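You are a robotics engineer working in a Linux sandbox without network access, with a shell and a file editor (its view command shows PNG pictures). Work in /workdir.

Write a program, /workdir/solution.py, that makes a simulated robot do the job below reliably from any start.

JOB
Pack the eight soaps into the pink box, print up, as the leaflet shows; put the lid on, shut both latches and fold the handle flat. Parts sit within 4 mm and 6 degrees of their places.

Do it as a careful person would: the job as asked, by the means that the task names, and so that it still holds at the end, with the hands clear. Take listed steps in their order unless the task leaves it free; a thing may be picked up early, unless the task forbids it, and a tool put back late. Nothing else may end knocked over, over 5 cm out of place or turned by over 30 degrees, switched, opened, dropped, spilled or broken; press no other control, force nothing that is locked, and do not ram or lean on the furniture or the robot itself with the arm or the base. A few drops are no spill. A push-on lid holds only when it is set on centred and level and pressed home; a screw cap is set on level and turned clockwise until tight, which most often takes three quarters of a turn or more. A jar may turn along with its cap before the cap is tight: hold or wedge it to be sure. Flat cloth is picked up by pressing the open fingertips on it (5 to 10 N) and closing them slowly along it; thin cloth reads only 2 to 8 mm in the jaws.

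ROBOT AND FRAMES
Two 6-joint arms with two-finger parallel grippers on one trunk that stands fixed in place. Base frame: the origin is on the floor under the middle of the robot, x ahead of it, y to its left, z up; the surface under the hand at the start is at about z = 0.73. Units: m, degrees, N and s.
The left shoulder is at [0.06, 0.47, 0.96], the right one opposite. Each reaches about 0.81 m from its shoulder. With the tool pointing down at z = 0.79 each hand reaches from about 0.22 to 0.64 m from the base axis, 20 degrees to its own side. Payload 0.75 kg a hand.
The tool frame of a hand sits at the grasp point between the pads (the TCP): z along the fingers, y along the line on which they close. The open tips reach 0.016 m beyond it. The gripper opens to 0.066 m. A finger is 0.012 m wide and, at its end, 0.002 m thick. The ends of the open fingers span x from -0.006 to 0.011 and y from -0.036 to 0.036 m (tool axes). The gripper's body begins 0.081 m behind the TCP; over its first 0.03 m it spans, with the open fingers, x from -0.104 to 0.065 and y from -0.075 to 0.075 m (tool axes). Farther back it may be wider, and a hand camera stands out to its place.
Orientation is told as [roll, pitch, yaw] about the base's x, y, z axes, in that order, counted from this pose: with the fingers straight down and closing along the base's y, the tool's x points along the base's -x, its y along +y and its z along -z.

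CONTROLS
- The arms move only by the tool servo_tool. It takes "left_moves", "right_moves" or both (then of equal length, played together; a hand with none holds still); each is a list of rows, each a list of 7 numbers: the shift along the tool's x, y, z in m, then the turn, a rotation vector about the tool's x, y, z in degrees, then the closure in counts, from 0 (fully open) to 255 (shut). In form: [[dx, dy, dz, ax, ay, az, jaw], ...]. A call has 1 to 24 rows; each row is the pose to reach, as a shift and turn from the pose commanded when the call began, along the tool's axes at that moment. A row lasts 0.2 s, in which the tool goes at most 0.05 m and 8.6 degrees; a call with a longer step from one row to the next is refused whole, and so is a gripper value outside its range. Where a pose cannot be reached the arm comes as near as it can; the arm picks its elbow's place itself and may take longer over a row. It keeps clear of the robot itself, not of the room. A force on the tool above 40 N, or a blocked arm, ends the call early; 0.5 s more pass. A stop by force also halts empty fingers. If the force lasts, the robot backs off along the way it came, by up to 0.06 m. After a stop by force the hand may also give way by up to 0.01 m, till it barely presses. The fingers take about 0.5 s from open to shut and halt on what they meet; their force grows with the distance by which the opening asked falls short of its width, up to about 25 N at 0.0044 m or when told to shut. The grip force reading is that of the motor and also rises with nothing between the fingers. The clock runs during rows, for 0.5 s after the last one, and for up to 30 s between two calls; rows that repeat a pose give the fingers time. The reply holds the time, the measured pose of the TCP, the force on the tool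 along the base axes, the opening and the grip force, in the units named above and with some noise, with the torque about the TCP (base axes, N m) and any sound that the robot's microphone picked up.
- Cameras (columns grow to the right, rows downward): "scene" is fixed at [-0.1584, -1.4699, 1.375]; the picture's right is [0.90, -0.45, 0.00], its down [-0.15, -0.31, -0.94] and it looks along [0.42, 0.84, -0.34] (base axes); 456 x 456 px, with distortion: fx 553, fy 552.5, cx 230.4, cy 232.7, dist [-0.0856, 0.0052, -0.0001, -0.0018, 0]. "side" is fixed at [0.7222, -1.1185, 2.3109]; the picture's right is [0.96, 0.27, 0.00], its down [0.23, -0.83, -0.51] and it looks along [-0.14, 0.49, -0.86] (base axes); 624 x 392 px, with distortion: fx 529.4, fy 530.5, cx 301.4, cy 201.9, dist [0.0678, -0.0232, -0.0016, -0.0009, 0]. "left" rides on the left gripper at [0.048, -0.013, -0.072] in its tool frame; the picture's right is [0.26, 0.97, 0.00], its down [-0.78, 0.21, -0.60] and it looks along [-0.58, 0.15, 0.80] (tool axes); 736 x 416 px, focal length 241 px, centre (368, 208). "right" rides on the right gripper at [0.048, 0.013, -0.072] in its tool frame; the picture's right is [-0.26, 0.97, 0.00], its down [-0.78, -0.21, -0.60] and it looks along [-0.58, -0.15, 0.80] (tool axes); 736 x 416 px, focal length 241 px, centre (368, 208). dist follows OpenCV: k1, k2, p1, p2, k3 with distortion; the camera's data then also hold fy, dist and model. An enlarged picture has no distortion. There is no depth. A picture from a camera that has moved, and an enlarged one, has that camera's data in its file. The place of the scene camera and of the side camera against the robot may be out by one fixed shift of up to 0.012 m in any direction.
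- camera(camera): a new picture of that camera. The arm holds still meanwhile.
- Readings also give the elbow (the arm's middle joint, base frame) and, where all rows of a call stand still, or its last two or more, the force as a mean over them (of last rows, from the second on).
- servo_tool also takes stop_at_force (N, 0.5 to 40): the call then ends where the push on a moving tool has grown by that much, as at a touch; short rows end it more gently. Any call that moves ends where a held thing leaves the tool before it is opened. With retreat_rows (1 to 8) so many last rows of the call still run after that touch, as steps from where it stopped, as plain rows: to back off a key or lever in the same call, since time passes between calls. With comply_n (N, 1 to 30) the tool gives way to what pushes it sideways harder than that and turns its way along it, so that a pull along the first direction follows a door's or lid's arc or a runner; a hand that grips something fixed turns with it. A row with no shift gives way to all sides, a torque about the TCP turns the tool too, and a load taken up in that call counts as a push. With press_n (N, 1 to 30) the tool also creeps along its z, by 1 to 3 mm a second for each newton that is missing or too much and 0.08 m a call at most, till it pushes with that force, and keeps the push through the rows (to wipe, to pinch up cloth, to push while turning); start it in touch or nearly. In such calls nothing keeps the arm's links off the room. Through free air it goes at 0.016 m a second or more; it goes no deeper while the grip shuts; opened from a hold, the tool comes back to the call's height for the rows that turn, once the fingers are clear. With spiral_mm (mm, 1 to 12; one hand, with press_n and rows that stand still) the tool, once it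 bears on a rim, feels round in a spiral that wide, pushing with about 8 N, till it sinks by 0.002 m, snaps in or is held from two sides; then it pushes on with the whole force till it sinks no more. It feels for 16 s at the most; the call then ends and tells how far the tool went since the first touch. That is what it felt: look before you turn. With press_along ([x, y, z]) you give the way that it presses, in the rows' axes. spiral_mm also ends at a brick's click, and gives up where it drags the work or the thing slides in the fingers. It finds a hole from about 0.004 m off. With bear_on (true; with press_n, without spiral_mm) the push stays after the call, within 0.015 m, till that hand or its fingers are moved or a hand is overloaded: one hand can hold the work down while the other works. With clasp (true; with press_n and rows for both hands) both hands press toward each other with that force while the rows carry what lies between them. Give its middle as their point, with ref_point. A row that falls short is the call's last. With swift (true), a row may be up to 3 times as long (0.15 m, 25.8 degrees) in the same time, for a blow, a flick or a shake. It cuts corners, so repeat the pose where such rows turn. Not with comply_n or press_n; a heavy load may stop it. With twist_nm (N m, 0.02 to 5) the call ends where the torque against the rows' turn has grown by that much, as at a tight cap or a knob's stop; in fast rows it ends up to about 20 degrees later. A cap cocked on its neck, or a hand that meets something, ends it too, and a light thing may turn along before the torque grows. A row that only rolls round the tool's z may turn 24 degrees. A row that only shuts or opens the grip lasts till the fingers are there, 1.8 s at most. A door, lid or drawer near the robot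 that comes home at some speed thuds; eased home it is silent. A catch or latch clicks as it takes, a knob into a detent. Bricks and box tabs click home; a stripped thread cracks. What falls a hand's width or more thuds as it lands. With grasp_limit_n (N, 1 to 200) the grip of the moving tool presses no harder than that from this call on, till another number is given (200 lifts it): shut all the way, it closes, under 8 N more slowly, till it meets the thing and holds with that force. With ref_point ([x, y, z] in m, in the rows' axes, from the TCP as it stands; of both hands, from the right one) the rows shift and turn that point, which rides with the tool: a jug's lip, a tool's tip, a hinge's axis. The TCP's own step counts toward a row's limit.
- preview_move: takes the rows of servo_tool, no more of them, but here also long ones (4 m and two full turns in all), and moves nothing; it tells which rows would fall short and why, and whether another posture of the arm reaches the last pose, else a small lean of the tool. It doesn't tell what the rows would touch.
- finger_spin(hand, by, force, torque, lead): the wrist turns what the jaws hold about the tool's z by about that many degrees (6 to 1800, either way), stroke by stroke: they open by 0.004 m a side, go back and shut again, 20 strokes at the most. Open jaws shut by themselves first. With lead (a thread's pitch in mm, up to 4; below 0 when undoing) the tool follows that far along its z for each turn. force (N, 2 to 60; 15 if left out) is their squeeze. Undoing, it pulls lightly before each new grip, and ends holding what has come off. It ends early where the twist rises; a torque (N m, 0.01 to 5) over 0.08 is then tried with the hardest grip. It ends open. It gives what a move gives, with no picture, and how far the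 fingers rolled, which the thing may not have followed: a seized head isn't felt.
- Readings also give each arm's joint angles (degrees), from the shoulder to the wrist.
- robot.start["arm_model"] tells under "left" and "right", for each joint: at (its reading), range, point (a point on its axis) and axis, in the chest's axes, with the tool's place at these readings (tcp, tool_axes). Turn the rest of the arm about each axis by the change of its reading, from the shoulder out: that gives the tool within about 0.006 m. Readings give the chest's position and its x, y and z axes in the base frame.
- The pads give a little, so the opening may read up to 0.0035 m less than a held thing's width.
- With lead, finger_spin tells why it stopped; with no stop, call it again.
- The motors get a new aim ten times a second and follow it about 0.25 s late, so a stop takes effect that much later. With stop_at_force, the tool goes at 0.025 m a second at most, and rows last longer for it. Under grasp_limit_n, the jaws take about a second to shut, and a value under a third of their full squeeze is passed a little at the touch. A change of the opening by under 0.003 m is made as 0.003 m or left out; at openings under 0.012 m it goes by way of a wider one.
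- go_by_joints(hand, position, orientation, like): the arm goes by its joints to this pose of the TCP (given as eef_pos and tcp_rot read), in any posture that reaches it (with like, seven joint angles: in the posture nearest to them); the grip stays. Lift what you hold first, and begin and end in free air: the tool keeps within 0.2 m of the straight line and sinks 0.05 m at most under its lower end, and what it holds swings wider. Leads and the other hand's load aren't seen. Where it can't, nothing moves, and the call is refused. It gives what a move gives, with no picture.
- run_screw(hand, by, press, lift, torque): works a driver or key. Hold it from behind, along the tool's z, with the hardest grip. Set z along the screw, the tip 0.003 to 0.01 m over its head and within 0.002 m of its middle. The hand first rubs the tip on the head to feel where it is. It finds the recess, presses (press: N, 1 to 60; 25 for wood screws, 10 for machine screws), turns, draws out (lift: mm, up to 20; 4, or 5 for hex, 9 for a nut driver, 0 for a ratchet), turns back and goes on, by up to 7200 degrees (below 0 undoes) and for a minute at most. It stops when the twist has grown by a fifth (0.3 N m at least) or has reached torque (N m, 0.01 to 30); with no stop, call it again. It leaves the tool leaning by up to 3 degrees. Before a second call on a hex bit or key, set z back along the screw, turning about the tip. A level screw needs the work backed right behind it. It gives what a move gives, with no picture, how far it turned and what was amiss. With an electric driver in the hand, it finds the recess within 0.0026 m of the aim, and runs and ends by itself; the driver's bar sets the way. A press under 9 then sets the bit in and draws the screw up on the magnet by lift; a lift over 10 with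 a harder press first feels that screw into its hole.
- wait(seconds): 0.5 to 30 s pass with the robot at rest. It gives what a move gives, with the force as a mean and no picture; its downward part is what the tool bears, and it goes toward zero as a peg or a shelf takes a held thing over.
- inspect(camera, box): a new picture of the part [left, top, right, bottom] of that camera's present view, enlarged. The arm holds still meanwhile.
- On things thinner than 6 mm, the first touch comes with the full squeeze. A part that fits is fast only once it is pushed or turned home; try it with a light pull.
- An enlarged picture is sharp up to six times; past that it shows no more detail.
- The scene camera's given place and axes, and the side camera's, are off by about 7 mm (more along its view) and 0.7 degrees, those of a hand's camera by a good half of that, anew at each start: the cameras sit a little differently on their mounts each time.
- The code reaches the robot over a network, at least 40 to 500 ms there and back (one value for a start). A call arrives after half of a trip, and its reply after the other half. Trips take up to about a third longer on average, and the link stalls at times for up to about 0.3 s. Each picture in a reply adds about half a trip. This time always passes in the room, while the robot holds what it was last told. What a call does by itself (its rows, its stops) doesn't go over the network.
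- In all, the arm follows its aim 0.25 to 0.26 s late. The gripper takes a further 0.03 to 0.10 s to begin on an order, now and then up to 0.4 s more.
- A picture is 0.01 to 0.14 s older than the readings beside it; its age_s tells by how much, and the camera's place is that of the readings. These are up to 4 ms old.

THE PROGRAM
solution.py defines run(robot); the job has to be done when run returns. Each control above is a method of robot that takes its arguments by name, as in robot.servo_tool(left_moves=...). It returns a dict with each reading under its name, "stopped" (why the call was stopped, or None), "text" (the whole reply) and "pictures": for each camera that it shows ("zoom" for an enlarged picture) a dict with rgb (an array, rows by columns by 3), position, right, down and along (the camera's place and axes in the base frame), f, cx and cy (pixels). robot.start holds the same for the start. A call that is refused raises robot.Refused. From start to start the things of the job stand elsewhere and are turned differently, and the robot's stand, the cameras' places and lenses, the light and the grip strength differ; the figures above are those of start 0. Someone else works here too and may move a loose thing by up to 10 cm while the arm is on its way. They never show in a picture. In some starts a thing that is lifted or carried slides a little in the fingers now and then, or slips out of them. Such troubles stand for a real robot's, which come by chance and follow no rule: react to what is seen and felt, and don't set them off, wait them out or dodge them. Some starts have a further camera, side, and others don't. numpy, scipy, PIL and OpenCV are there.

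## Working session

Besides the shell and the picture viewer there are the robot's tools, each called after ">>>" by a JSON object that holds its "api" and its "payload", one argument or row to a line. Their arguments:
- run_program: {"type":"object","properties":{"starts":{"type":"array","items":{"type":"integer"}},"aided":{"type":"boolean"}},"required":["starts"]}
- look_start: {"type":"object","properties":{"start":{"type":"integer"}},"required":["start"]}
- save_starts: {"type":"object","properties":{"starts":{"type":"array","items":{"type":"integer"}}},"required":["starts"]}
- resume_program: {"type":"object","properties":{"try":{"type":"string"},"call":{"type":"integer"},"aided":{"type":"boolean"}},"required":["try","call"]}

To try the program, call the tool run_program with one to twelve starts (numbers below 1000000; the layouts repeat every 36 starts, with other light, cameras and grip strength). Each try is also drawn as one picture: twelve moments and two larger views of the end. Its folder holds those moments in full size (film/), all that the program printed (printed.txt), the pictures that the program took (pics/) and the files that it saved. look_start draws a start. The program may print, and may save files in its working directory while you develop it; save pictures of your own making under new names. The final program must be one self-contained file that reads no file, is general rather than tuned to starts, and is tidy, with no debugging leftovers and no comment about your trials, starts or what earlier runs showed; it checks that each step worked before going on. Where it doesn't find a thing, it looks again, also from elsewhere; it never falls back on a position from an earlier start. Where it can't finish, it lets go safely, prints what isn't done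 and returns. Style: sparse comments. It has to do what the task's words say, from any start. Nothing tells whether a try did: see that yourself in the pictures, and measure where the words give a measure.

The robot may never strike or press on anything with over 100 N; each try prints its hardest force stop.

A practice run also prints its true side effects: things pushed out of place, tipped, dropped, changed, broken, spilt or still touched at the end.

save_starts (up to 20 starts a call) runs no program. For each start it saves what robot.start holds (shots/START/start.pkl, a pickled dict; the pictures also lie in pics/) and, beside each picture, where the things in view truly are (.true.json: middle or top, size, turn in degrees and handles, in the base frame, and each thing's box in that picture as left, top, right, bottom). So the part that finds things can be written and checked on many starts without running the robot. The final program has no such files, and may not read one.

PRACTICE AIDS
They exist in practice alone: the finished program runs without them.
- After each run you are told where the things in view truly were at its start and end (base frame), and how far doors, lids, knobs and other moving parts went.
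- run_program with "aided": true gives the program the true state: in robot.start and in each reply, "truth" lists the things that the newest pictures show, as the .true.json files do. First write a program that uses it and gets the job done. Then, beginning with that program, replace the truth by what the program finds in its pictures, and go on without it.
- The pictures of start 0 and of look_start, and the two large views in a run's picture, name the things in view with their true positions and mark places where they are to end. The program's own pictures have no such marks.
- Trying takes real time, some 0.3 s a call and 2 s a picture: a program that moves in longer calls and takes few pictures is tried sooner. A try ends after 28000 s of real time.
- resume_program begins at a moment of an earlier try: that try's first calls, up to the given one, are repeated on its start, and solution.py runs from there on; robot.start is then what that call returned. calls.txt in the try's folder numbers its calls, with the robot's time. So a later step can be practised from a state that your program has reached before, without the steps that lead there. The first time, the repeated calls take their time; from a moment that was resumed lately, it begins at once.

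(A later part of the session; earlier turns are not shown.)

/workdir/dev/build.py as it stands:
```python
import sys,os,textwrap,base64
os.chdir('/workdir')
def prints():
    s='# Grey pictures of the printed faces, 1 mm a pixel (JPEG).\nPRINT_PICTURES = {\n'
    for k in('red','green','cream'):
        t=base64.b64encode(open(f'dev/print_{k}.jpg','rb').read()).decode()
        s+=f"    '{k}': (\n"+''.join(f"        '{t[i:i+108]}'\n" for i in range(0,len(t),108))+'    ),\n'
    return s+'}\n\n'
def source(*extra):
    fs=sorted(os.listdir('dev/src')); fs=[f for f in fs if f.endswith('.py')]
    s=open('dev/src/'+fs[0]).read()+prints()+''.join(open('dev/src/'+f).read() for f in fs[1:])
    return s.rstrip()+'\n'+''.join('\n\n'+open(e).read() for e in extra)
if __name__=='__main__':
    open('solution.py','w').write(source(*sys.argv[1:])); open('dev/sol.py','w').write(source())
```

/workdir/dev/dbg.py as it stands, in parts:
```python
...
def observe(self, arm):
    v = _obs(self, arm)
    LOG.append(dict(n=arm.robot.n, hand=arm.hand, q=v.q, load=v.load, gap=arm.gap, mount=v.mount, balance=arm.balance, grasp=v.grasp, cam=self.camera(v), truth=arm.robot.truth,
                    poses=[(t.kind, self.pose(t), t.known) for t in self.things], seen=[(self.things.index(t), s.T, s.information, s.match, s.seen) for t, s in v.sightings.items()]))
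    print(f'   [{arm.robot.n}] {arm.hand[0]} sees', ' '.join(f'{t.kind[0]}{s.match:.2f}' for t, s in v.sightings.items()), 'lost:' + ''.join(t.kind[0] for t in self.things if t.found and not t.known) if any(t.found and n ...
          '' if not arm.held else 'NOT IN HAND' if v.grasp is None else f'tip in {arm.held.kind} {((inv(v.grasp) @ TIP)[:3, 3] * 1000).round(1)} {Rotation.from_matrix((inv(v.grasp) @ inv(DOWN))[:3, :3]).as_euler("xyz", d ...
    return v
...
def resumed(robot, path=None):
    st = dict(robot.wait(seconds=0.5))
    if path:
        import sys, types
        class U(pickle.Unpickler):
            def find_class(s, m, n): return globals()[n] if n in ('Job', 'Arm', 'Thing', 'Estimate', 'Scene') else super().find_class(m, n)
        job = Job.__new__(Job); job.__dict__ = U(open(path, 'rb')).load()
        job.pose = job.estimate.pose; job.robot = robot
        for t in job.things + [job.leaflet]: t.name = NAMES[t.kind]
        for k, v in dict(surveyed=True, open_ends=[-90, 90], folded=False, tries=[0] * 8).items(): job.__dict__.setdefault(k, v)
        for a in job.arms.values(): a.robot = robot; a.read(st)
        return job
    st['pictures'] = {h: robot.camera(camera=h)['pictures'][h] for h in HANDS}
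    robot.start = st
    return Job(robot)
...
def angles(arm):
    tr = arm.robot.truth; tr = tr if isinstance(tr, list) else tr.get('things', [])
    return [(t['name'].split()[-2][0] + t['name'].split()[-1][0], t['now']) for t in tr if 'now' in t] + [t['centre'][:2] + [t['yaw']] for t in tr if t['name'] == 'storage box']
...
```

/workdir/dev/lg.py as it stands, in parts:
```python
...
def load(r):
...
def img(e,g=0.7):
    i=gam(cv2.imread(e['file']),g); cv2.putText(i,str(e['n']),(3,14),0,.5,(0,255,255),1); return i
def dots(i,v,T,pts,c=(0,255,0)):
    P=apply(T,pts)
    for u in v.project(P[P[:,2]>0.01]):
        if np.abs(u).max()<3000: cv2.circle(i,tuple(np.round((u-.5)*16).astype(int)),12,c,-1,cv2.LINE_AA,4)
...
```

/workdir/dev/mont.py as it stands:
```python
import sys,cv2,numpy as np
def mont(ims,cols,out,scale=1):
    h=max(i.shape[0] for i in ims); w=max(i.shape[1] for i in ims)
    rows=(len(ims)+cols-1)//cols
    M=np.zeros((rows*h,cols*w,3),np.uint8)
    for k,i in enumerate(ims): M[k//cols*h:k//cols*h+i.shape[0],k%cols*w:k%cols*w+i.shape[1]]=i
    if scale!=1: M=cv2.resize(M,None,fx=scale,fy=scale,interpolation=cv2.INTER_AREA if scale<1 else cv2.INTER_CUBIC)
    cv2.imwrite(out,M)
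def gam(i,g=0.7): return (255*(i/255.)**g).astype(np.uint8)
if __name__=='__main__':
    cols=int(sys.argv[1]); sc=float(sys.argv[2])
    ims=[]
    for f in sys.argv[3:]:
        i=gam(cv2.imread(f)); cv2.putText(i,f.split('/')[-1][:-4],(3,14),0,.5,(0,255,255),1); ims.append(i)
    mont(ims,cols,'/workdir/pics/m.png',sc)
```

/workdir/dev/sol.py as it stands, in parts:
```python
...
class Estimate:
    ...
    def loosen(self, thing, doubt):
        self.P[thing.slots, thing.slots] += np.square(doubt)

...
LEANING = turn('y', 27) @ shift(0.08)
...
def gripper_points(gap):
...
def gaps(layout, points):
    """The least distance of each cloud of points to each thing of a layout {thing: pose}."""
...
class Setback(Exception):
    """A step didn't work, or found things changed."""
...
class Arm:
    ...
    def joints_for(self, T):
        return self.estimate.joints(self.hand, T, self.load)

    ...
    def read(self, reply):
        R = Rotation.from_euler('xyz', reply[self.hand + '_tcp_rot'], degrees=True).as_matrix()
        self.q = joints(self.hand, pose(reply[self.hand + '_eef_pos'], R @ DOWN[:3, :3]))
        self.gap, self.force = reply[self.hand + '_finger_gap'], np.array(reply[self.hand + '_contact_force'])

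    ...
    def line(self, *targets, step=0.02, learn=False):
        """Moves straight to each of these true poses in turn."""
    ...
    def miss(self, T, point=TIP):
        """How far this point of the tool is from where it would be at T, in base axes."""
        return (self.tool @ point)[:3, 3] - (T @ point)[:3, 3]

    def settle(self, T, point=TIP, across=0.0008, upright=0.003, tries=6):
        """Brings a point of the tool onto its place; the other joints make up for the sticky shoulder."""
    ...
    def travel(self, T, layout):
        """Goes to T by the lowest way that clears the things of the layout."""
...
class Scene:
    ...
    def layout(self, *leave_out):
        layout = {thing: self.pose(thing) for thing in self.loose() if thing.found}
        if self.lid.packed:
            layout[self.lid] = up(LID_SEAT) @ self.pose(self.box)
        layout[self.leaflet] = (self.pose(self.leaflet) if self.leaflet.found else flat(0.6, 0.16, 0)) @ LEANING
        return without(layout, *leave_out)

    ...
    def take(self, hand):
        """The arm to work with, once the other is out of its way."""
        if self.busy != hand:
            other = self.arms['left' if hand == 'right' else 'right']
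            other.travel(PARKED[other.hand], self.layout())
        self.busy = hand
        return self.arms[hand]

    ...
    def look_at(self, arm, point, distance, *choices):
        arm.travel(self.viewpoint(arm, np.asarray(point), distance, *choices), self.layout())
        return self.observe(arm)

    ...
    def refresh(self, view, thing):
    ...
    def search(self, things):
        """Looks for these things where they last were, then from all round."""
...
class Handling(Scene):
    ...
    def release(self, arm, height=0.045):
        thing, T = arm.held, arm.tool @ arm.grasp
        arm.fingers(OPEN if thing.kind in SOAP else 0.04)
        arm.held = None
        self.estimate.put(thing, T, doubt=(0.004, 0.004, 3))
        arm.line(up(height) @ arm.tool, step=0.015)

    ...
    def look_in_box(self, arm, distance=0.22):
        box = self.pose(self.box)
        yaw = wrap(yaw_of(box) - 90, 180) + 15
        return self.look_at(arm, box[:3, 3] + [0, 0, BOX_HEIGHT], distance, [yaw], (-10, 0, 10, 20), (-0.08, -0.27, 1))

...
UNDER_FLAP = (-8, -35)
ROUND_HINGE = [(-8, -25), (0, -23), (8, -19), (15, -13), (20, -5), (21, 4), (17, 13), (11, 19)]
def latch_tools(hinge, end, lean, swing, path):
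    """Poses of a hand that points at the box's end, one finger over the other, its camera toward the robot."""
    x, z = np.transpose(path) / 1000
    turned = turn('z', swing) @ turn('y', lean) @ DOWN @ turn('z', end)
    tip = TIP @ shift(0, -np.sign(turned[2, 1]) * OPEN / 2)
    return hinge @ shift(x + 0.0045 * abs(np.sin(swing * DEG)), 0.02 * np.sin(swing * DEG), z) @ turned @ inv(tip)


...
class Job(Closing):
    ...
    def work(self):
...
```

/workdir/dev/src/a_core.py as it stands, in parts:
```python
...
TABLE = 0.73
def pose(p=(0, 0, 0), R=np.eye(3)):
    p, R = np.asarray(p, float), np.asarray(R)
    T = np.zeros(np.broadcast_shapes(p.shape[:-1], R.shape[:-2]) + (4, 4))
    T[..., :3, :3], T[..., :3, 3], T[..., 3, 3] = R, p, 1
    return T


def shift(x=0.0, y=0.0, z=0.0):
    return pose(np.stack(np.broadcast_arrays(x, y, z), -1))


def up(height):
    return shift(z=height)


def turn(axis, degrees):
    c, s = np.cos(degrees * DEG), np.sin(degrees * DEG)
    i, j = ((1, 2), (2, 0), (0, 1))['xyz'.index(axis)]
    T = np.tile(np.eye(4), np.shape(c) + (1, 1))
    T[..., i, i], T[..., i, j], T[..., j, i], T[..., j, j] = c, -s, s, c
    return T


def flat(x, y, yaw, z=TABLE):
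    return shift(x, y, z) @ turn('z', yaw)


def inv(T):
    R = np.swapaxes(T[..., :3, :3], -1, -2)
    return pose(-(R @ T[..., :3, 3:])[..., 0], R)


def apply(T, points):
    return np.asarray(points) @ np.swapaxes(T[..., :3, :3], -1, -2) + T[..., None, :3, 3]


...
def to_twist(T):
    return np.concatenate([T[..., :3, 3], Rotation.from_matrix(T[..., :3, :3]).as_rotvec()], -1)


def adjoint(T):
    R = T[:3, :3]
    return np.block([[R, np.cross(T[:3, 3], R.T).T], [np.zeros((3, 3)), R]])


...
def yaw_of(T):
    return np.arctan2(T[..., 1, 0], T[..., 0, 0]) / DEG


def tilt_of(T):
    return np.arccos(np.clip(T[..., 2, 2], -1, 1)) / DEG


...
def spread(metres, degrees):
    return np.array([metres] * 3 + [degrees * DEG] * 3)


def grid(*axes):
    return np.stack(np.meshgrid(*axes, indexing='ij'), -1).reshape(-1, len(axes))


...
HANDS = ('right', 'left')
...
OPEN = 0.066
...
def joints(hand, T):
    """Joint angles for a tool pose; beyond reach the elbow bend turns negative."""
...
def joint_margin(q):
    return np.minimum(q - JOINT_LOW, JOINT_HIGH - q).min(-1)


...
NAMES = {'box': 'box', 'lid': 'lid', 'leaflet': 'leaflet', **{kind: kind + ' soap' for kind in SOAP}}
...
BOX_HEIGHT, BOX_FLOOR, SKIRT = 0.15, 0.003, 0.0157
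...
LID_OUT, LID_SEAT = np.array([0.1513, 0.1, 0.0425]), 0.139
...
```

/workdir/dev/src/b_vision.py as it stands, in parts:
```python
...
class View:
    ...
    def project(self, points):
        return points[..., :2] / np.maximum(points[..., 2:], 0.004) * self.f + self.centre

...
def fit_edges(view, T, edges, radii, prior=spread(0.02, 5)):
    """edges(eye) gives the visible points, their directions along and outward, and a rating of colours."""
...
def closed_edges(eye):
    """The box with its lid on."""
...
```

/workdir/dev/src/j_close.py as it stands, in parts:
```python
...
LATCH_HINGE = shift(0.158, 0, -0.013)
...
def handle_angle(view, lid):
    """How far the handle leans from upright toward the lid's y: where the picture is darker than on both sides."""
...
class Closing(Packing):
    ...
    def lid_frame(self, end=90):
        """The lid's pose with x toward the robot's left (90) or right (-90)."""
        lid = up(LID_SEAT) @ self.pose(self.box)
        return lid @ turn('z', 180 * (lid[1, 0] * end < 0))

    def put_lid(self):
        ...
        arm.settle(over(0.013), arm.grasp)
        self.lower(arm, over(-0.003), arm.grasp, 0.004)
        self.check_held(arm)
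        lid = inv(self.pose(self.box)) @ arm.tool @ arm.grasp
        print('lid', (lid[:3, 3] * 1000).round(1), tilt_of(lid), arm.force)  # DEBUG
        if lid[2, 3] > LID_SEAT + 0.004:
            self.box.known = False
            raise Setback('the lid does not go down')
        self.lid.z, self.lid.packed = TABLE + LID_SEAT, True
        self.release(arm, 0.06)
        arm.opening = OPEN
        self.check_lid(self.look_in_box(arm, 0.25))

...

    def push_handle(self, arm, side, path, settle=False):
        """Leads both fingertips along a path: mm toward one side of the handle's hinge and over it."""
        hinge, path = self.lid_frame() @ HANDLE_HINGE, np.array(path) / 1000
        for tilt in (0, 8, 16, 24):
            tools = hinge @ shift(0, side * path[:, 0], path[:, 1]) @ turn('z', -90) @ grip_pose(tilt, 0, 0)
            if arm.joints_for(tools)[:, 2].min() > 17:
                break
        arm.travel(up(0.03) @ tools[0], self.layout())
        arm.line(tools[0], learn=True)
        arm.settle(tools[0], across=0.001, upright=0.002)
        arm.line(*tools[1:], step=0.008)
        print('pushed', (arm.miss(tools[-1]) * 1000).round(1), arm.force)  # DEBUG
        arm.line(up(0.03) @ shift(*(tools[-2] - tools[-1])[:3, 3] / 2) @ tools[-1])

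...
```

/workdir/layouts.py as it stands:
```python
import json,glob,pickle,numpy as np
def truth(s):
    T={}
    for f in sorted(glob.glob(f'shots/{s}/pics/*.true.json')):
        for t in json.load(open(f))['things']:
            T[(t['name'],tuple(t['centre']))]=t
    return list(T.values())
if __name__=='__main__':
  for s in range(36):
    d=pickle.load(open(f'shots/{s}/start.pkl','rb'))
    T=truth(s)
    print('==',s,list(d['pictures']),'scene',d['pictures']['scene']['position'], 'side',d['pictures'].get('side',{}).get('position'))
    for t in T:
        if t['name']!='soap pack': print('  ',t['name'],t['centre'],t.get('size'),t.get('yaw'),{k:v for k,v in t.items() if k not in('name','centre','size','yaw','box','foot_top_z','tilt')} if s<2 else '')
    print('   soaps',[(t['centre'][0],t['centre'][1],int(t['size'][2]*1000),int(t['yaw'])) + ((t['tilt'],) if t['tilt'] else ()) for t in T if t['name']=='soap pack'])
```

```bash
cd /workdir/dev && cat > t20.py <<'EOF'
from lg import *
from layouts import truth
import pickle
st=pickle.load(open('../shots/0/start.pkl','rb'))
for j in st['arm_model']['left']['joints'] if 'joints' in st['arm_model']['left'] else [st['arm_model']['left']]: print(j)
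class Th:
    def __init__(s,k): s.kind=k
print([ (round(t['centre'][0],3),round(t['centre'][1],3),t['yaw']) for s in range(0,36,3) for t in [x for x in (truth(s) if isinstance(truth(s),list) else truth(s).values()) if isinstance(x,dict) and 'leaf' in x.get('name','')]])
def best(hand,end,x,y,yaw,leaf):
    B=flat(x,y,end+yaw); H=B@shift(.158,0,.126)
    for swing,lean in itertools.product((0,10,-10,20,-20,30,-30,40,-40),(88,80)):
        T=latch_tools(H,end,lean,swing,[UNDER_FLAP,*ROUND_HINGE[::2]]); T=np.concatenate([T,[T[0]@shift(.03,0,-.08)]])
        q=joints(hand,T)
        if joint_margin(q).min()>4 and q[:,2].min()>20 and gaps({Th('leaflet'):leaf@LEANING},apply(T,gripper_points(OPEN))).min()>.015: return f'{swing:3d}{" " if lean==88 else "*"}'
    return '  - '
for hand,end in(('left',90),('right',-90)):
  print(hand)
  for y in (-.2,-.24,-.28,-.32,-.36):
    print(y,' | '.join(''.join(best(hand,end,x,y,yaw,flat(.62,.13,0)) for x in(.36,.40,.44,.48,.51,.535)) for yaw in(-17,0,17)))
EOF
python t20.py
```

```text
{'at': [52.04, 17.78, 0.0, 69.33, 0.0, 93.62, 51.93], 'range': [[-175.0, 175.0], [-104.0, 70.0], [0.0, 0.0], [2.0, 178.0], [-175.0, 175.0], [-105.0, 126.0], [-175.0, 175.0]], 'point': [[0.06, 0.47, -0.048], [0.06, 0.47, 0.0], [0.06, 0.47, 0.0], [0.1512, 0.3531, 0.2675], [0.2741, 0.1956, 0.2776], [0.3355, 0.1168, 0.2826], [0.3347, 0.1179, 0.1779]], 'axis': [[0.0, 0.0, -1.0], [0.7884, 0.6152, 0.0], [0.0, 0.0, 0.0], [0.7884, 0.6152, 0.0], [-0.6144, 0.7874, -0.0504], [0.7884, 0.6152, 0.0001], [0.0077, -0.01, 0.9999]], 'slides': [False, False, False, False, False, False, False], 'tcp': [0.3341, 0.1188, 0.0829], 'tool_axes': [[-1.0, 0.001, 0.007], [0.0011, 1.0, 0.01], [-0.0069, 0.01, -0.9999]]}
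[]
left
-0.2   0   0* 10  20  30  30* |   0   0   0   0   0  10  | -10   0   0   0   0   0 
-0.24   0  10  20  30  40  40* |   0   0   0   0  10  10* | -10   0   0   0   0   0 
-0.28  10  20  30  40   -   -  |   0   0   0  10  20  30* | -10   0*  0   0   0   0 
-0.32  20  30  40*  -   -   -  |   0   0  10  20* 40*  -  | -10 -10   0   0   0*  - 
-0.36  30*  -   -   -   -   -  |   0* 10*  -   -   -   -  |  10*-10   0*  -   -   - 
right
-0.2   0   0   0   0   0   0  |   0   0   0   0   0   0  |   0   0   0   0   0*-10*
-0.24   0   0   0   0   0   0  |   0   0   0   0   0   0  |   0   0   0   0*-10 -10*
-0.28   0   0   0   0   0   0  |   0   0   0   0   0   0  |   0   0*  0*-10 -10*-20 
-0.32   0   0   0   0   0   0  |   0   0   0   0   0   0  |   0*-10 -10 -10*-10*-20 
-0.36   0   0   0   0   0   0  |   0   0   0   0   0   0* | -10*-10*-10*-20 -20*-20*
```

```bash
cd /workdir && python - <<'EOF'
p='dev/src/j_close.py'; s=open(p).read()
a=s.index("        self.lid.z, self.lid.packed = TABLE + LID_SEAT, True"); b=s.index("    def push_handle")
s=s[:a]+'''        self.lid.packed = True
        self.release(arm, 0.06)
        arm.opening = OPEN
        self.lid.packed = self.box in self.look_in_box(arm, 0.25).sightings
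        if not self.lid.packed:
            self.lid.z = TABLE + BOX_HEIGHT
            raise Setback('the lid is not seen on its seat')

    def see_closed(self, view, end=90):
        """The lid's frame as this picture's camera sees it."""
        if self.box not in view.sightings and not self.refresh(view, self.box):
            self.box.known = False
            raise Setback('the box is not where it was')
        return view.sightings[self.box].T @ inv(self.pose(self.box)) @ self.lid_frame(end)

    def line_up(self, end):
        """Brings an arm before a latch and looks at it; gives the arm and its poses along a path."""
        self.search([self.box])
        others = self.layout(self.box, self.lid)
        for swing, lean, hand in itertools.product((0, 10, -10, 20, -20, 30, -30, 42, -42), (88, 80), HANDS):
            def tools(*path):
                return latch_tools(self.lid_frame(end) @ LATCH_HINGE, end, lean, swing, path)

            place = tools(UNDER_FLAP) @ shift(0.03, 0, -0.085)
            way = np.concatenate([place, tools(UNDER_FLAP, *ROUND_HINGE)])
            q = self.arms[hand].joints_for(way)
            if joint_margin(q).min() > 3 and q[:, 2].min() > 20 and gaps(others, apply(way, gripper_points(OPEN))).min() > 0.015:
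                arm = self.take(hand)
                arm.opening = OPEN
                arm.travel(up(0.02) @ place[0] @ shift(z=-0.01), self.layout())
                arm.line(place[0], learn=True)
                self.see_closed(self.observe(arm))
                print('stroke', hand, swing, lean, q[1])  # DEBUG
                return arm, tools, place[0]
        raise Setback('a latch is out of reach')

    def shut_latch(self):
        end = self.open_ends[0]
        arm, tools, place = self.line_up(end)
        def say(tag, p):  # DEBUG
            v = self.observe(arm); print(tag, p, (self.lid_frame(end)[:3, :3].T @ arm.miss(tools(p)[0]) * 1000).round(1), arm.force, angles(arm))  # DEBUG
        for x in (14, UNDER_FLAP[0]):
            T = tools((x, UNDER_FLAP[1]))[0]
            arm.line(T, step=0.012, learn=x > 0)
            arm.settle(T, across=0.002, upright=0.0012, tries=3)
            say('under', (x, UNDER_FLAP[1]))  # DEBUG
        for p in ROUND_HINGE:
            arm.line(*tools(p), step=0.008)
            say('round', p)  # DEBUG
        for x in (6, 1, -5):
            if 'click' in arm.heard:
                break
            arm.line(*tools((x, 19)), step=0.008)
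            say('push', (x, 19))  # DEBUG
        arm.line(*tools((35, 15)), place)
        self.estimate.loosen(self.box, (0.003, 0.003, 1))
        self.see_closed(self.observe(arm), end)
        self.open_ends.remove(end)

    def see_handle(self):
        self.search([self.box])
        arm, lid = self.take('right'), self.lid_frame()
        arm.opening = 0.03
        view = self.look_at(arm, lid[:3, 3] + [0, 0, 0.02], 0.26, [yaw_of(lid) - 75], (22, 32), (0, -0.5, 1))
        angle = handle_angle(view, self.see_closed(view))
        print('handle', angle, angles(arm))  # DEBUG
        if angle is None:
            raise Setback('the handle is not seen')
        return arm, angle

'''+s[b:]
open(p,'w').write(s)
p='dev/dbg.py'; s=open(p).read()
s=s.replace("for t in job.things + [job.leaflet]: t.name = NAMES[t.kind]","for t in job.things + [job.leaflet]: t.name = NAMES[t.kind]; t.__dict__.setdefault('lean', np.eye(4))")
open(p,'w').write(s)
EOF
cat > dev/r6.py <<'EOF'
@guarded
def run(robot):
    job = resumed(robot, '/workdir/runs/013_start4/on.pkl')
    job.work()
EOF
python dev/build.py dev/dbg.py dev/r6.py
```

```text
(no output)
```

>>> {"api": "resume_program", "payload": {
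  "try": "013_start4",
  "call": 423,
  "aided": true
}}

```text
start 4: the program ran to its end; ended at 903 s after 97 calls; force stops 0; side effects: none; picture: runs/018_start4/film.png
truly, at the start (base frame, m): storage box middle [0.468, -0.27, 0.805], turned 104.0 degrees; soap pack middle [0.291, 0.196, 0.747], turned -96.0 degrees; soap pack middle [0.477, -0.015, 0.747], turned -96.0 degrees; soap pack middle [0.586, 0.16, 0.745], turned -129.0 degrees; soap pack middle [0.302, 0.013, 0.752], turned 83.0 degrees; soap pack middle [0.482, 0.163, 0.752], turned -90.0 degrees; soap pack middle [0.386, 0.005, 0.747], turned -88.0 degrees; soap pack middle [0.581, 0.008, 0.747], turned -103.0 degrees; soap pack middle [0.378, 0.165, 0.745], turned -95.0 degrees; soap box lid middle [0.467, -0.631, 0.741], turned -176.0 degrees; pink box left latch middle [0.506, -0.421, 0.841], turned to 168.0 degrees (shut 0.0, open 168.0); soap lid carry handle middle [0.467, -0.631, 0.773], turned to 90.0 degrees (shut 0.0, open 90.0)
truly, at the end (base frame, m): storage box middle [0.461, -0.245, 0.805], turned 104.0 degrees; soap box lid middle [0.46, -0.244, 0.88], turned 104.0 degrees; pink box left latch middle [0.504, -0.412, 0.857], turned to 65.9 degrees (shut 0.0, open 168.0); soap lid carry handle middle [0.463, -0.242, 0.912], turned to 81.3 degrees (shut 0.0, open 90.0)
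truly, parts that move: pink box left latch turns from 0 (shut) to 168 (open) degrees: 168 at the start, 65.9 to 168 on the way, 65.9 at the end; soap lid carry handle turns from 0 (shut) to 90 (open) degrees: 90 at the start, 81.3 to 90 on the way, 81.3 at the end; pink box right latch turns from 0 (shut) to 168 (open) degrees: 167.9 at the start, 167.9 to 167.9 on the way, 167.9 at the end
   [4] r sees   
Setback: the box is not where it was
   [6] r sees b1.00  
   [9] r sees   
Setback: the box is not where it was
   [11] r sees b1.00  
   [14] r sees   
stroke right 0 80 [-16.3999  21.988   59.5905  67.1476 107.166  -38.9719]
   [16] r sees   
under (14, -35) [-1.   0.9  0.5] [-0.5 -0.7  0.9] [('ll', 167.9), ('ch', 81.4), [0.468, -0.27, 104.0]]
   [20] r sees   
under (-8, -35) [-0.1  0.6  0.5] [ 3.6 -1.7 -1.7] [('ll', 167.9), ('ch', 81.4), [0.467, -0.267, 104.0]]
   [22] r sees   
round (-8, -25) [ -2.1  -2.7 -10.8] [ 6.  -0.7 -3.3] [('ll', 167.9), ('ch', 81.4), [0.467, -0.267, 104.0]]
   [24] r sees   
round (0, -23) [-0.5 -3.7 -5. ] [-0.8  0.8 -0.9] [('ll', 167.9), ('ch', 81.4), [0.467, -0.267, 104.0]]
   [27] r sees   
round (8, -19) [ 2.  -1.8 -2.7] [-4.3 -1.2 -4.1] [('ll', 155.7), ('ch', 81.4), [0.467, -0.267, 104.0]]
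   [29] r sees   
round (15, -13) [ 4.4 -0.9 -0.1] [-3.4 -0.3 -0.6] [('ll', 126.9), ('ch', 81.4), [0.467, -0.267, 104.0]]
   [31] r sees   
round (20, -5) [-0.3 -2.2 -6.8] [ 1.9 -3.2 -3.5] [('ll', 122.9), ('ch', 81.4), [0.466, -0.266, 104.0]]
   [33] r sees   
round (21, 4) [  1.4  -3.1 -11.1] [ 6.4 -3.6 -4.3] [('ll', 111.0), ('ch', 81.3), [0.466, -0.266, 104.0]]
   [35] r sees   
round (17, 13) [  5.8  -2.2 -11.4] [ 6.8 -7.7 -3.3] [('ll', 90.5), ('ch', 81.3), [0.466, -0.265, 104.0]]
   [37] r sees   
round (11, 19) [  7.6  -1.9 -10.2] [ 5.  -7.6 -1.2] [('ll', 74.2), ('ch', 81.3), [0.465, -0.262, 104.0]]
   [39] r sees   
push (6, 19) [ 5.8 -1.2 -7.8] [ 5.7 -7.1 -0.7] [('ll', 68.8), ('ch', 81.3), [0.464, -0.256, 104.0]]
   [41] r sees   
push (1, 19) [ 5.4 -1.2 -7.6] [ 6.2 -6.9  0.1] [('ll', 67.3), ('ch', 81.3), [0.463, -0.251, 104.0]]
   [43] r sees   
push (-5, 19) [ 5.5 -0.9 -7.5] [ 6.9 -6.8 -0.6] [('ll', 67.2), ('ch', 81.3), [0.461, -0.245, 104.0]]
   [45] r sees   
-- checkpoint 45 cpu 1 wall 60
   [50] l sees   
Setback: the box is not where it was
   [54] r sees b1.00  
   [59] l sees   
Setback: the box is not where it was
   [63] r sees b1.00  
   [67] l sees   
Setback: the box is not where it was
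   [71] r sees b1.00  
   [76] l sees   
Setback: the box is not where it was
   [80] r sees b1.00  
   [85] l sees   
Setback: the box is not where it was
   [89] r sees b0.98  
   [94] l sees   
Setback: the box is not where it was
Not done: shutting the latches, folding the handle
```

```bash
cd /workdir && cat > dev/t17.py <<'EOF'
from lg import *
ims=[]
r=sys.argv[1]; L=load(r)
for n in map(int,sys.argv[2:]):
    e=L[n]; v=view(e); B=e['poses'][0][1]; B=B@turn('z',180*((B[1,0]>0)!=(e['hand']=='left'))); T=inv(e['cam'])@B
    i=img(e); dots(i,v,T,closed_edges(inv(T)[:3,3])[0],(0,0,255))
    for radii in ((6,4,3,3),(12,8,6,4,3,3),(24,16,12,8,6,4,3,3)):
      s=fit_edges(v,T,closed_edges,radii)
      if s:
        H=shift(.158,0,.126); A=adjoint(inv(s.T@H)); C=A@np.linalg.inv(s.information+1e-6*np.eye(6))@A.T
        print(r,n,radii[0],round(s.match,2),round(s.seen,2),(to_twist(inv(T@H)@s.T@H)/spread(.001,1)).round(1),'sd',(np.sqrt(np.diag(C))/spread(.001,1)).round(1),'tilt',tilt_of(e['cam']@s.T).round(1))
    if s: dots(i,v,s.T,closed_edges(inv(s.T)[:3,3])[0]); dots(i,v,s.T,grid([.1606],np.linspace(-.0459,.0459,9),[.137]),(255,0,0))
    ims.append(i)
mont(ims,2,'/workdir/pics/m.png',1)
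EOF
cd dev; python t17.py 018 4 14 16 20 24 33 39 50
```

```text
018 4 24 0.88 0.74 [ 8.3 -6.  -7.2  0.5 -1.5 -0.1] sd [17.7  2.6  2.7  0.6  4.9  1.5] tilt 1.5
018 14 12 0.93 0.78 [ 2.8 -6.1 -6.7  0.5 -2.   0.1] sd [10.4  1.6  1.6  0.3  2.9  1.2] tilt 2.1
018 14 24 0.93 0.77 [12.1 -5.3 -5.6  0.1  0.6  0.2] sd [5.3 1.3 1.4 0.3 1.4 1. ] tilt 0.6
018 16 6 1.0 0.52 [ 1.4 -1.3  0.8 -0.1  0.2 -0.2] sd [5.1 2.7 1.2 0.9 1.7 1. ] tilt 0.3
018 16 12 1.0 0.52 [ 1.1 -1.4  0.7 -0.1  0.1 -0.2] sd [5.  2.7 1.2 0.9 1.7 1. ] tilt 0.2
018 16 24 1.0 0.52 [ 1.2 -1.3  0.8 -0.1  0.2 -0.2] sd [5.  2.7 1.2 0.9 1.7 1. ] tilt 0.2
018 33 6 0.95 0.71 [-5.4 -3.2  1.   0.3 -0.8 -0.7] sd [2.7 1.5 1.  0.3 0.7 0.9] tilt 0.8
018 33 12 0.95 0.67 [-5.5 -3.3  1.   0.3 -0.8 -0.7] sd [3.  1.5 1.4 0.4 0.7 0.8] tilt 0.8
018 33 24 0.95 0.67 [-5.4 -3.3  1.   0.3 -0.8 -0.7] sd [3.  1.5 1.4 0.4 0.7 0.8] tilt 0.8
```

View /workdir/pics/m.png

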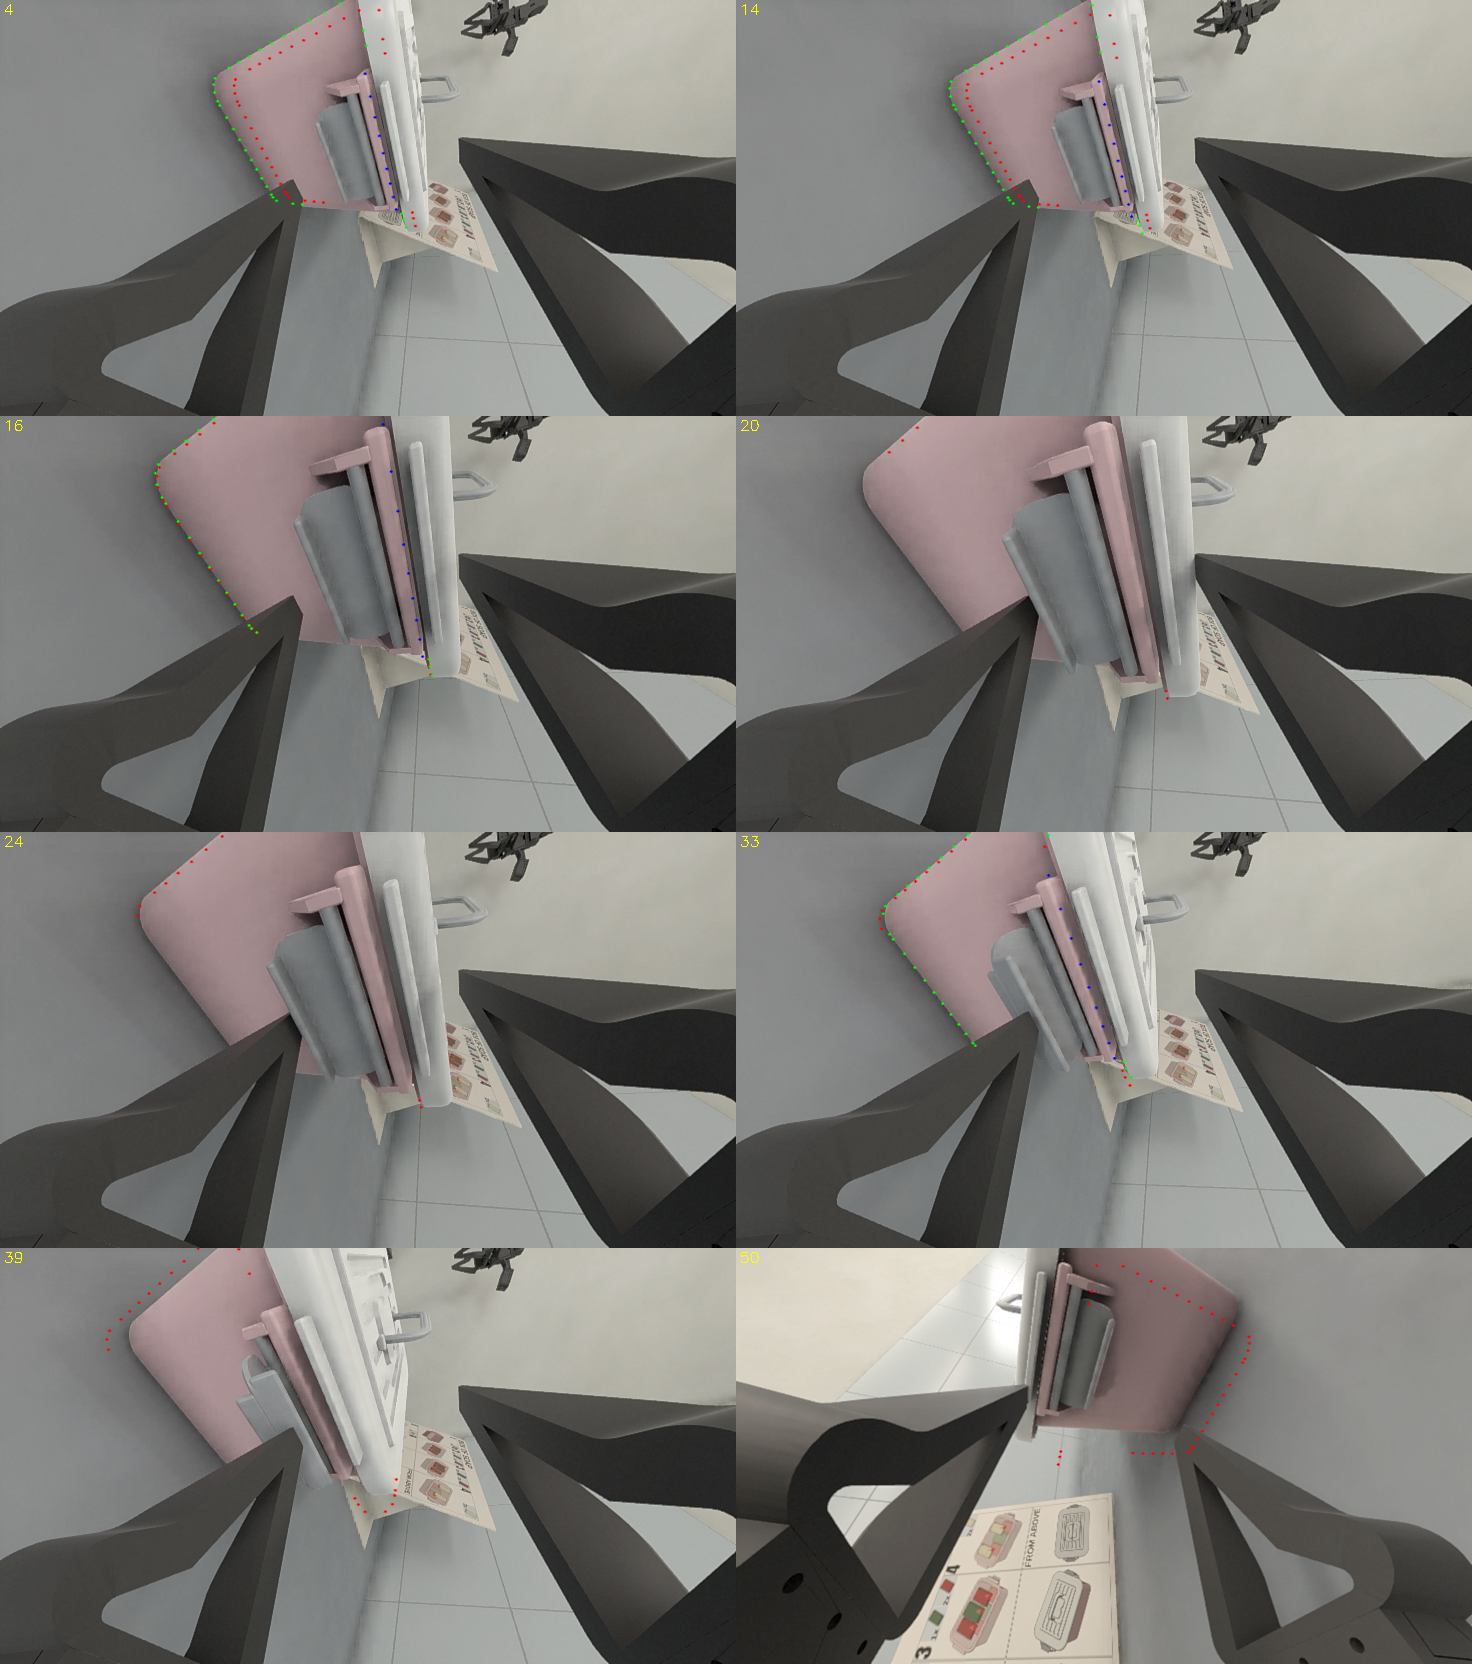

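```bash
cd /workdir && cat > dev/t21.py <<'EOF'
from lg import *
ims=[]
L=load('018')
for n,ang,B in ((16,168,(0.468,-0.27)),(20,168,(0.467,-0.267)),(29,127,(0.467,-0.267)),(33,111,(0.466,-0.266)),(35,90.5,(0.466,-0.265)),(41,67,(0.463,-0.251))):
    e=L[n]; v=view(e); Bx=e['poses'][0][1]; Bx=Bx@turn('z',180*(Bx[1,0]>0)); Bx=shift(B[0]-.468,B[1]+.27)@Bx; T=inv(e['cam'])@Bx
    s=fit_edges(v,T,closed_edges,(8,6,4,3,3),spread(.003,.3))
    if s: print((to_twist(inv(T)@s.T)/spread(.001,1)).round(1)); T=s.T
    k=3; x0,y0=130,0
    i=cv2.resize(gam(cv2.imread(e['file']),0.6)[y0:y0+290,x0:x0+380],None,fx=k/1.5,fy=k/1.5,interpolation=cv2.INTER_CUBIC); k=k/1.5
    def line(T,pts,c):
        u=(v.project(apply(T,pts))-[x0,y0])*k; cv2.polylines(i,[np.round(u*16).astype(np.int32)],False,c,1,cv2.LINE_AA,4)
    H=T@shift(.158,0,.126); F=H@turn('y',ang)
    line(H,[[0,-.04,0],[0,.04,0]],(0,0,255))
    for u,w,c in ((-2.5,24,(0,255,0)),(-2.5,27.5,(0,255,0)),(8.5,30,(255,0,0)),(13,25,(0,255,255))): line(F,np.array([[u,-26,w],[u,26,w]])/1000,c)
    line(T,[[.1606,-.0459,.137],[.1606,.0459,.137]],(255,0,255))
    for sd in(1,-1): line(inv(e['mount']),np.array([[-.0011,sd*e['gap']/2,.0156],[.0079,sd*e['gap']/2,.0156]]),(255,255,0))
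    print(n,'tips',[(apply(inv(H)@inv(e['mount']),[[.0035,sd*e['gap']/2,.0156]])[0]*1000).round(1) for sd in(1,-1)],e['gap'])
    ims.append(i)
mont(ims,2,'/workdir/pics/m.png',1)
EOF
cd dev; python t21.py
```

```text
[ 0.5 -1.2  0.6 -0.   0.  -0. ]
16 tips [array([ 1.2,  1.8, 29.8]), array([ 12.4,   2.3, -35. ])] 0.0658
20 tips [array([-16.1,   0.9,  30.4]), array([ -5.4,   0.9, -34.5])] 0.0658
29 tips [array([11.1, -0.4, 51.9]), array([ 22.4,  -0.8, -13. ])] 0.0659
[-1.  -1.4  1.1  0.   0.   0.1]
33 tips [array([16.8,  0.2, 56.9]), array([27.2, -1.7, -8.1])] 0.0659
[-0.6 -1.5  1.1 -0.   0.   0. ]
35 tips [array([17.3,  1.6, 65.5]), array([28.4, -1.9,  0.7])] 0.0659
[-0.7 -0.   1.   0.  -0.   0. ]
41 tips [array([15.7,  0.2, 75.2]), array([26.5, -1.2, 10.6])] 0.0656
```

View /workdir/pics/m.png

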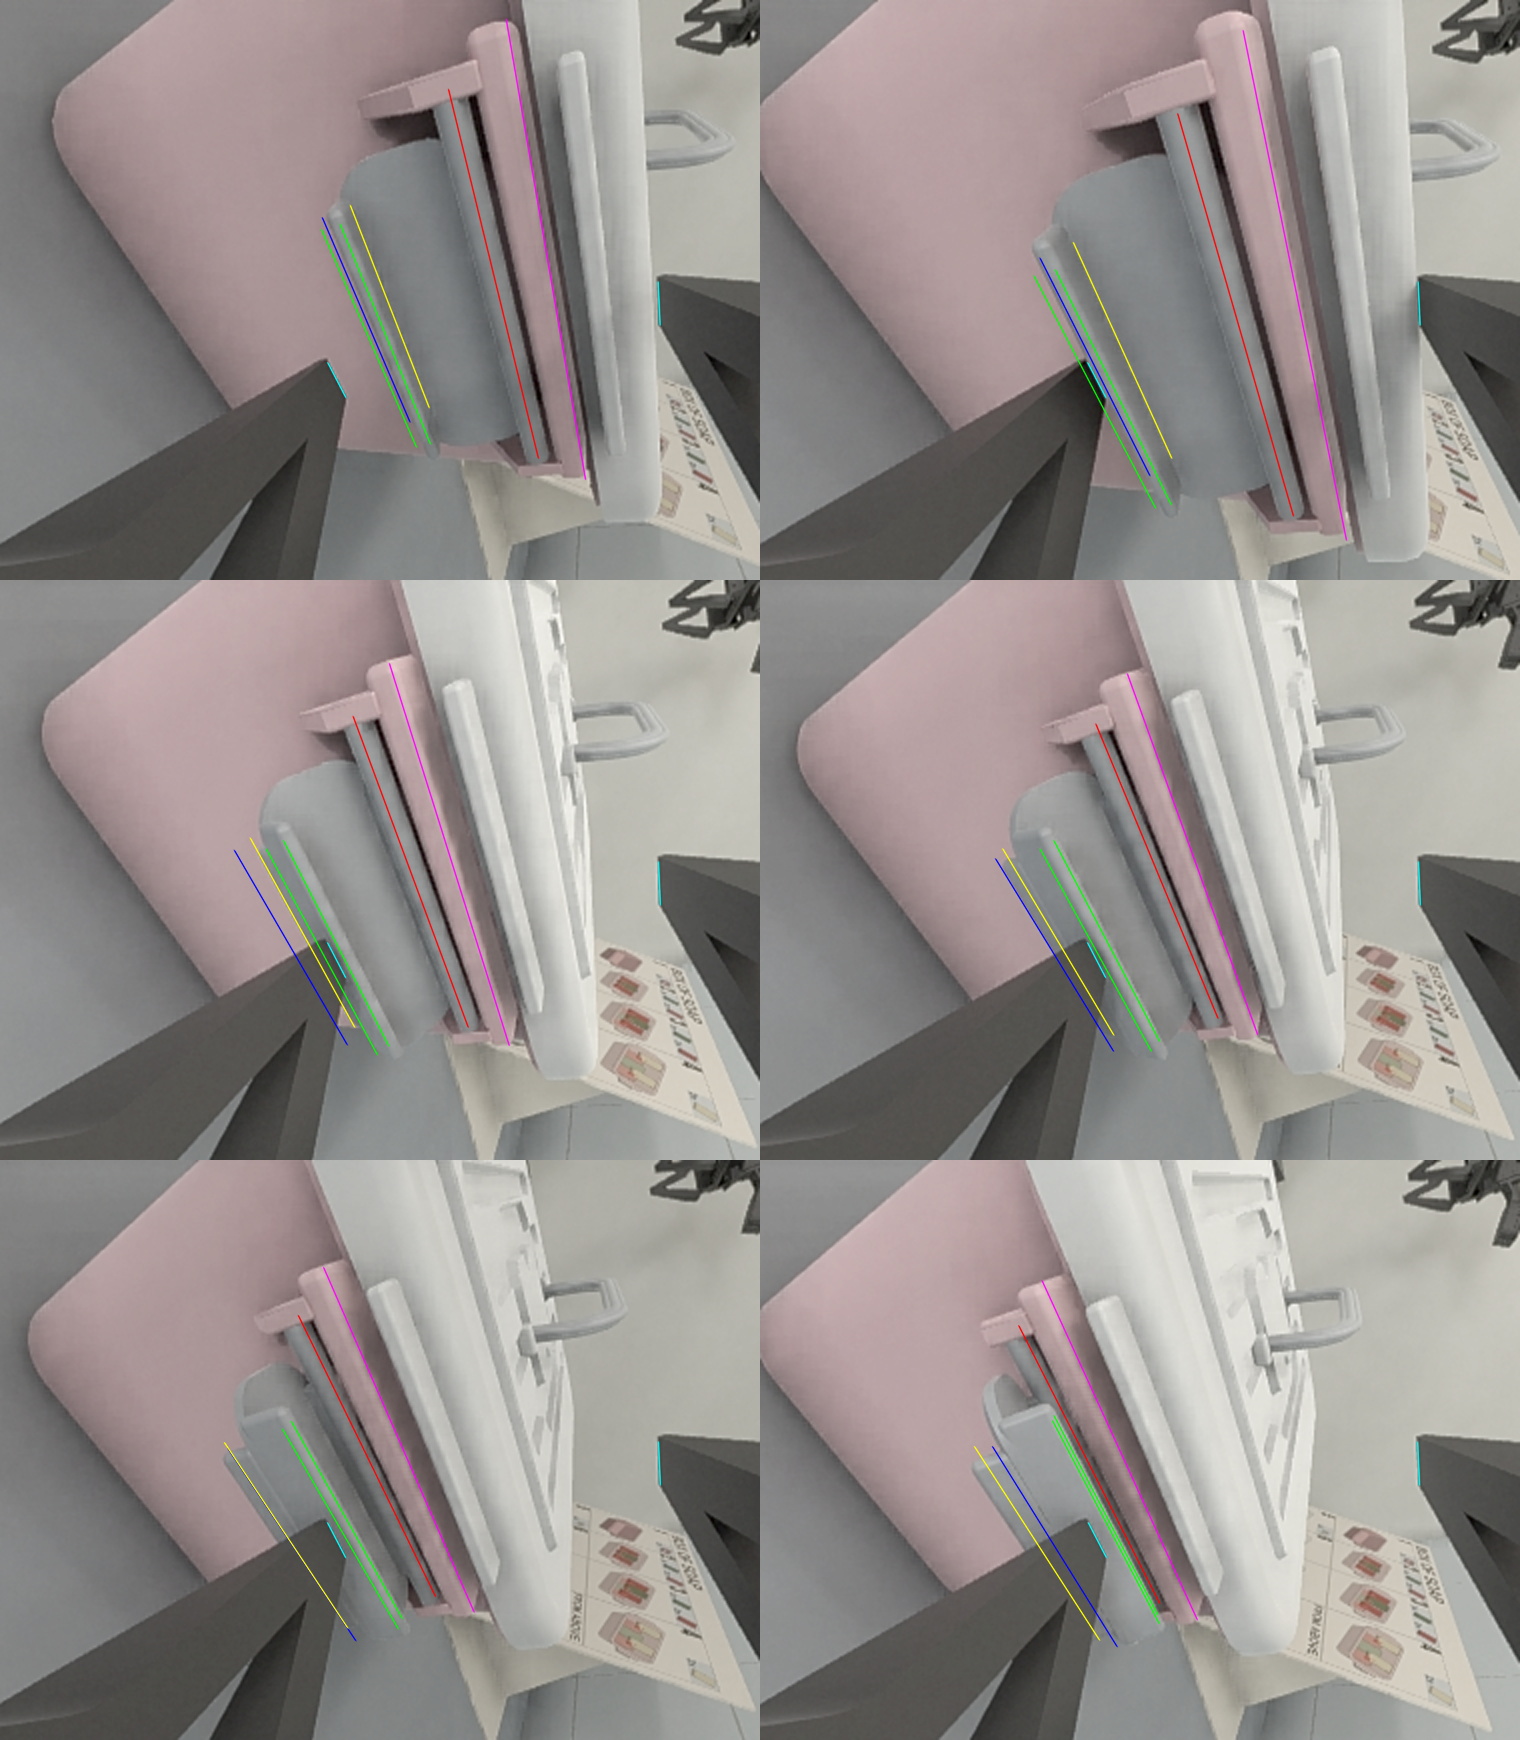

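```bash
cd /workdir && ls runs/018_start4 | head; sed -n '430,436p' runs/018_start4/calls.txt | cut -c1-400; head -3 runs/018_start4/calls.txt | cut -c1-300
```

```text
calls.txt
film
film.png
log.pkl
pics
printed.txt
s45.pkl
solution.py
430 723.5 s servo_tool
431 725.0 s servo_tool
432 725.4 s camera
433 730.3 s servo_tool
434 730.7 s camera
435 735.5 s servo_tool
436 737.0 s servo_tool
1 3.3 s servo_tool
2 5.2 s servo_tool
3 6.9 s servo_tool
```

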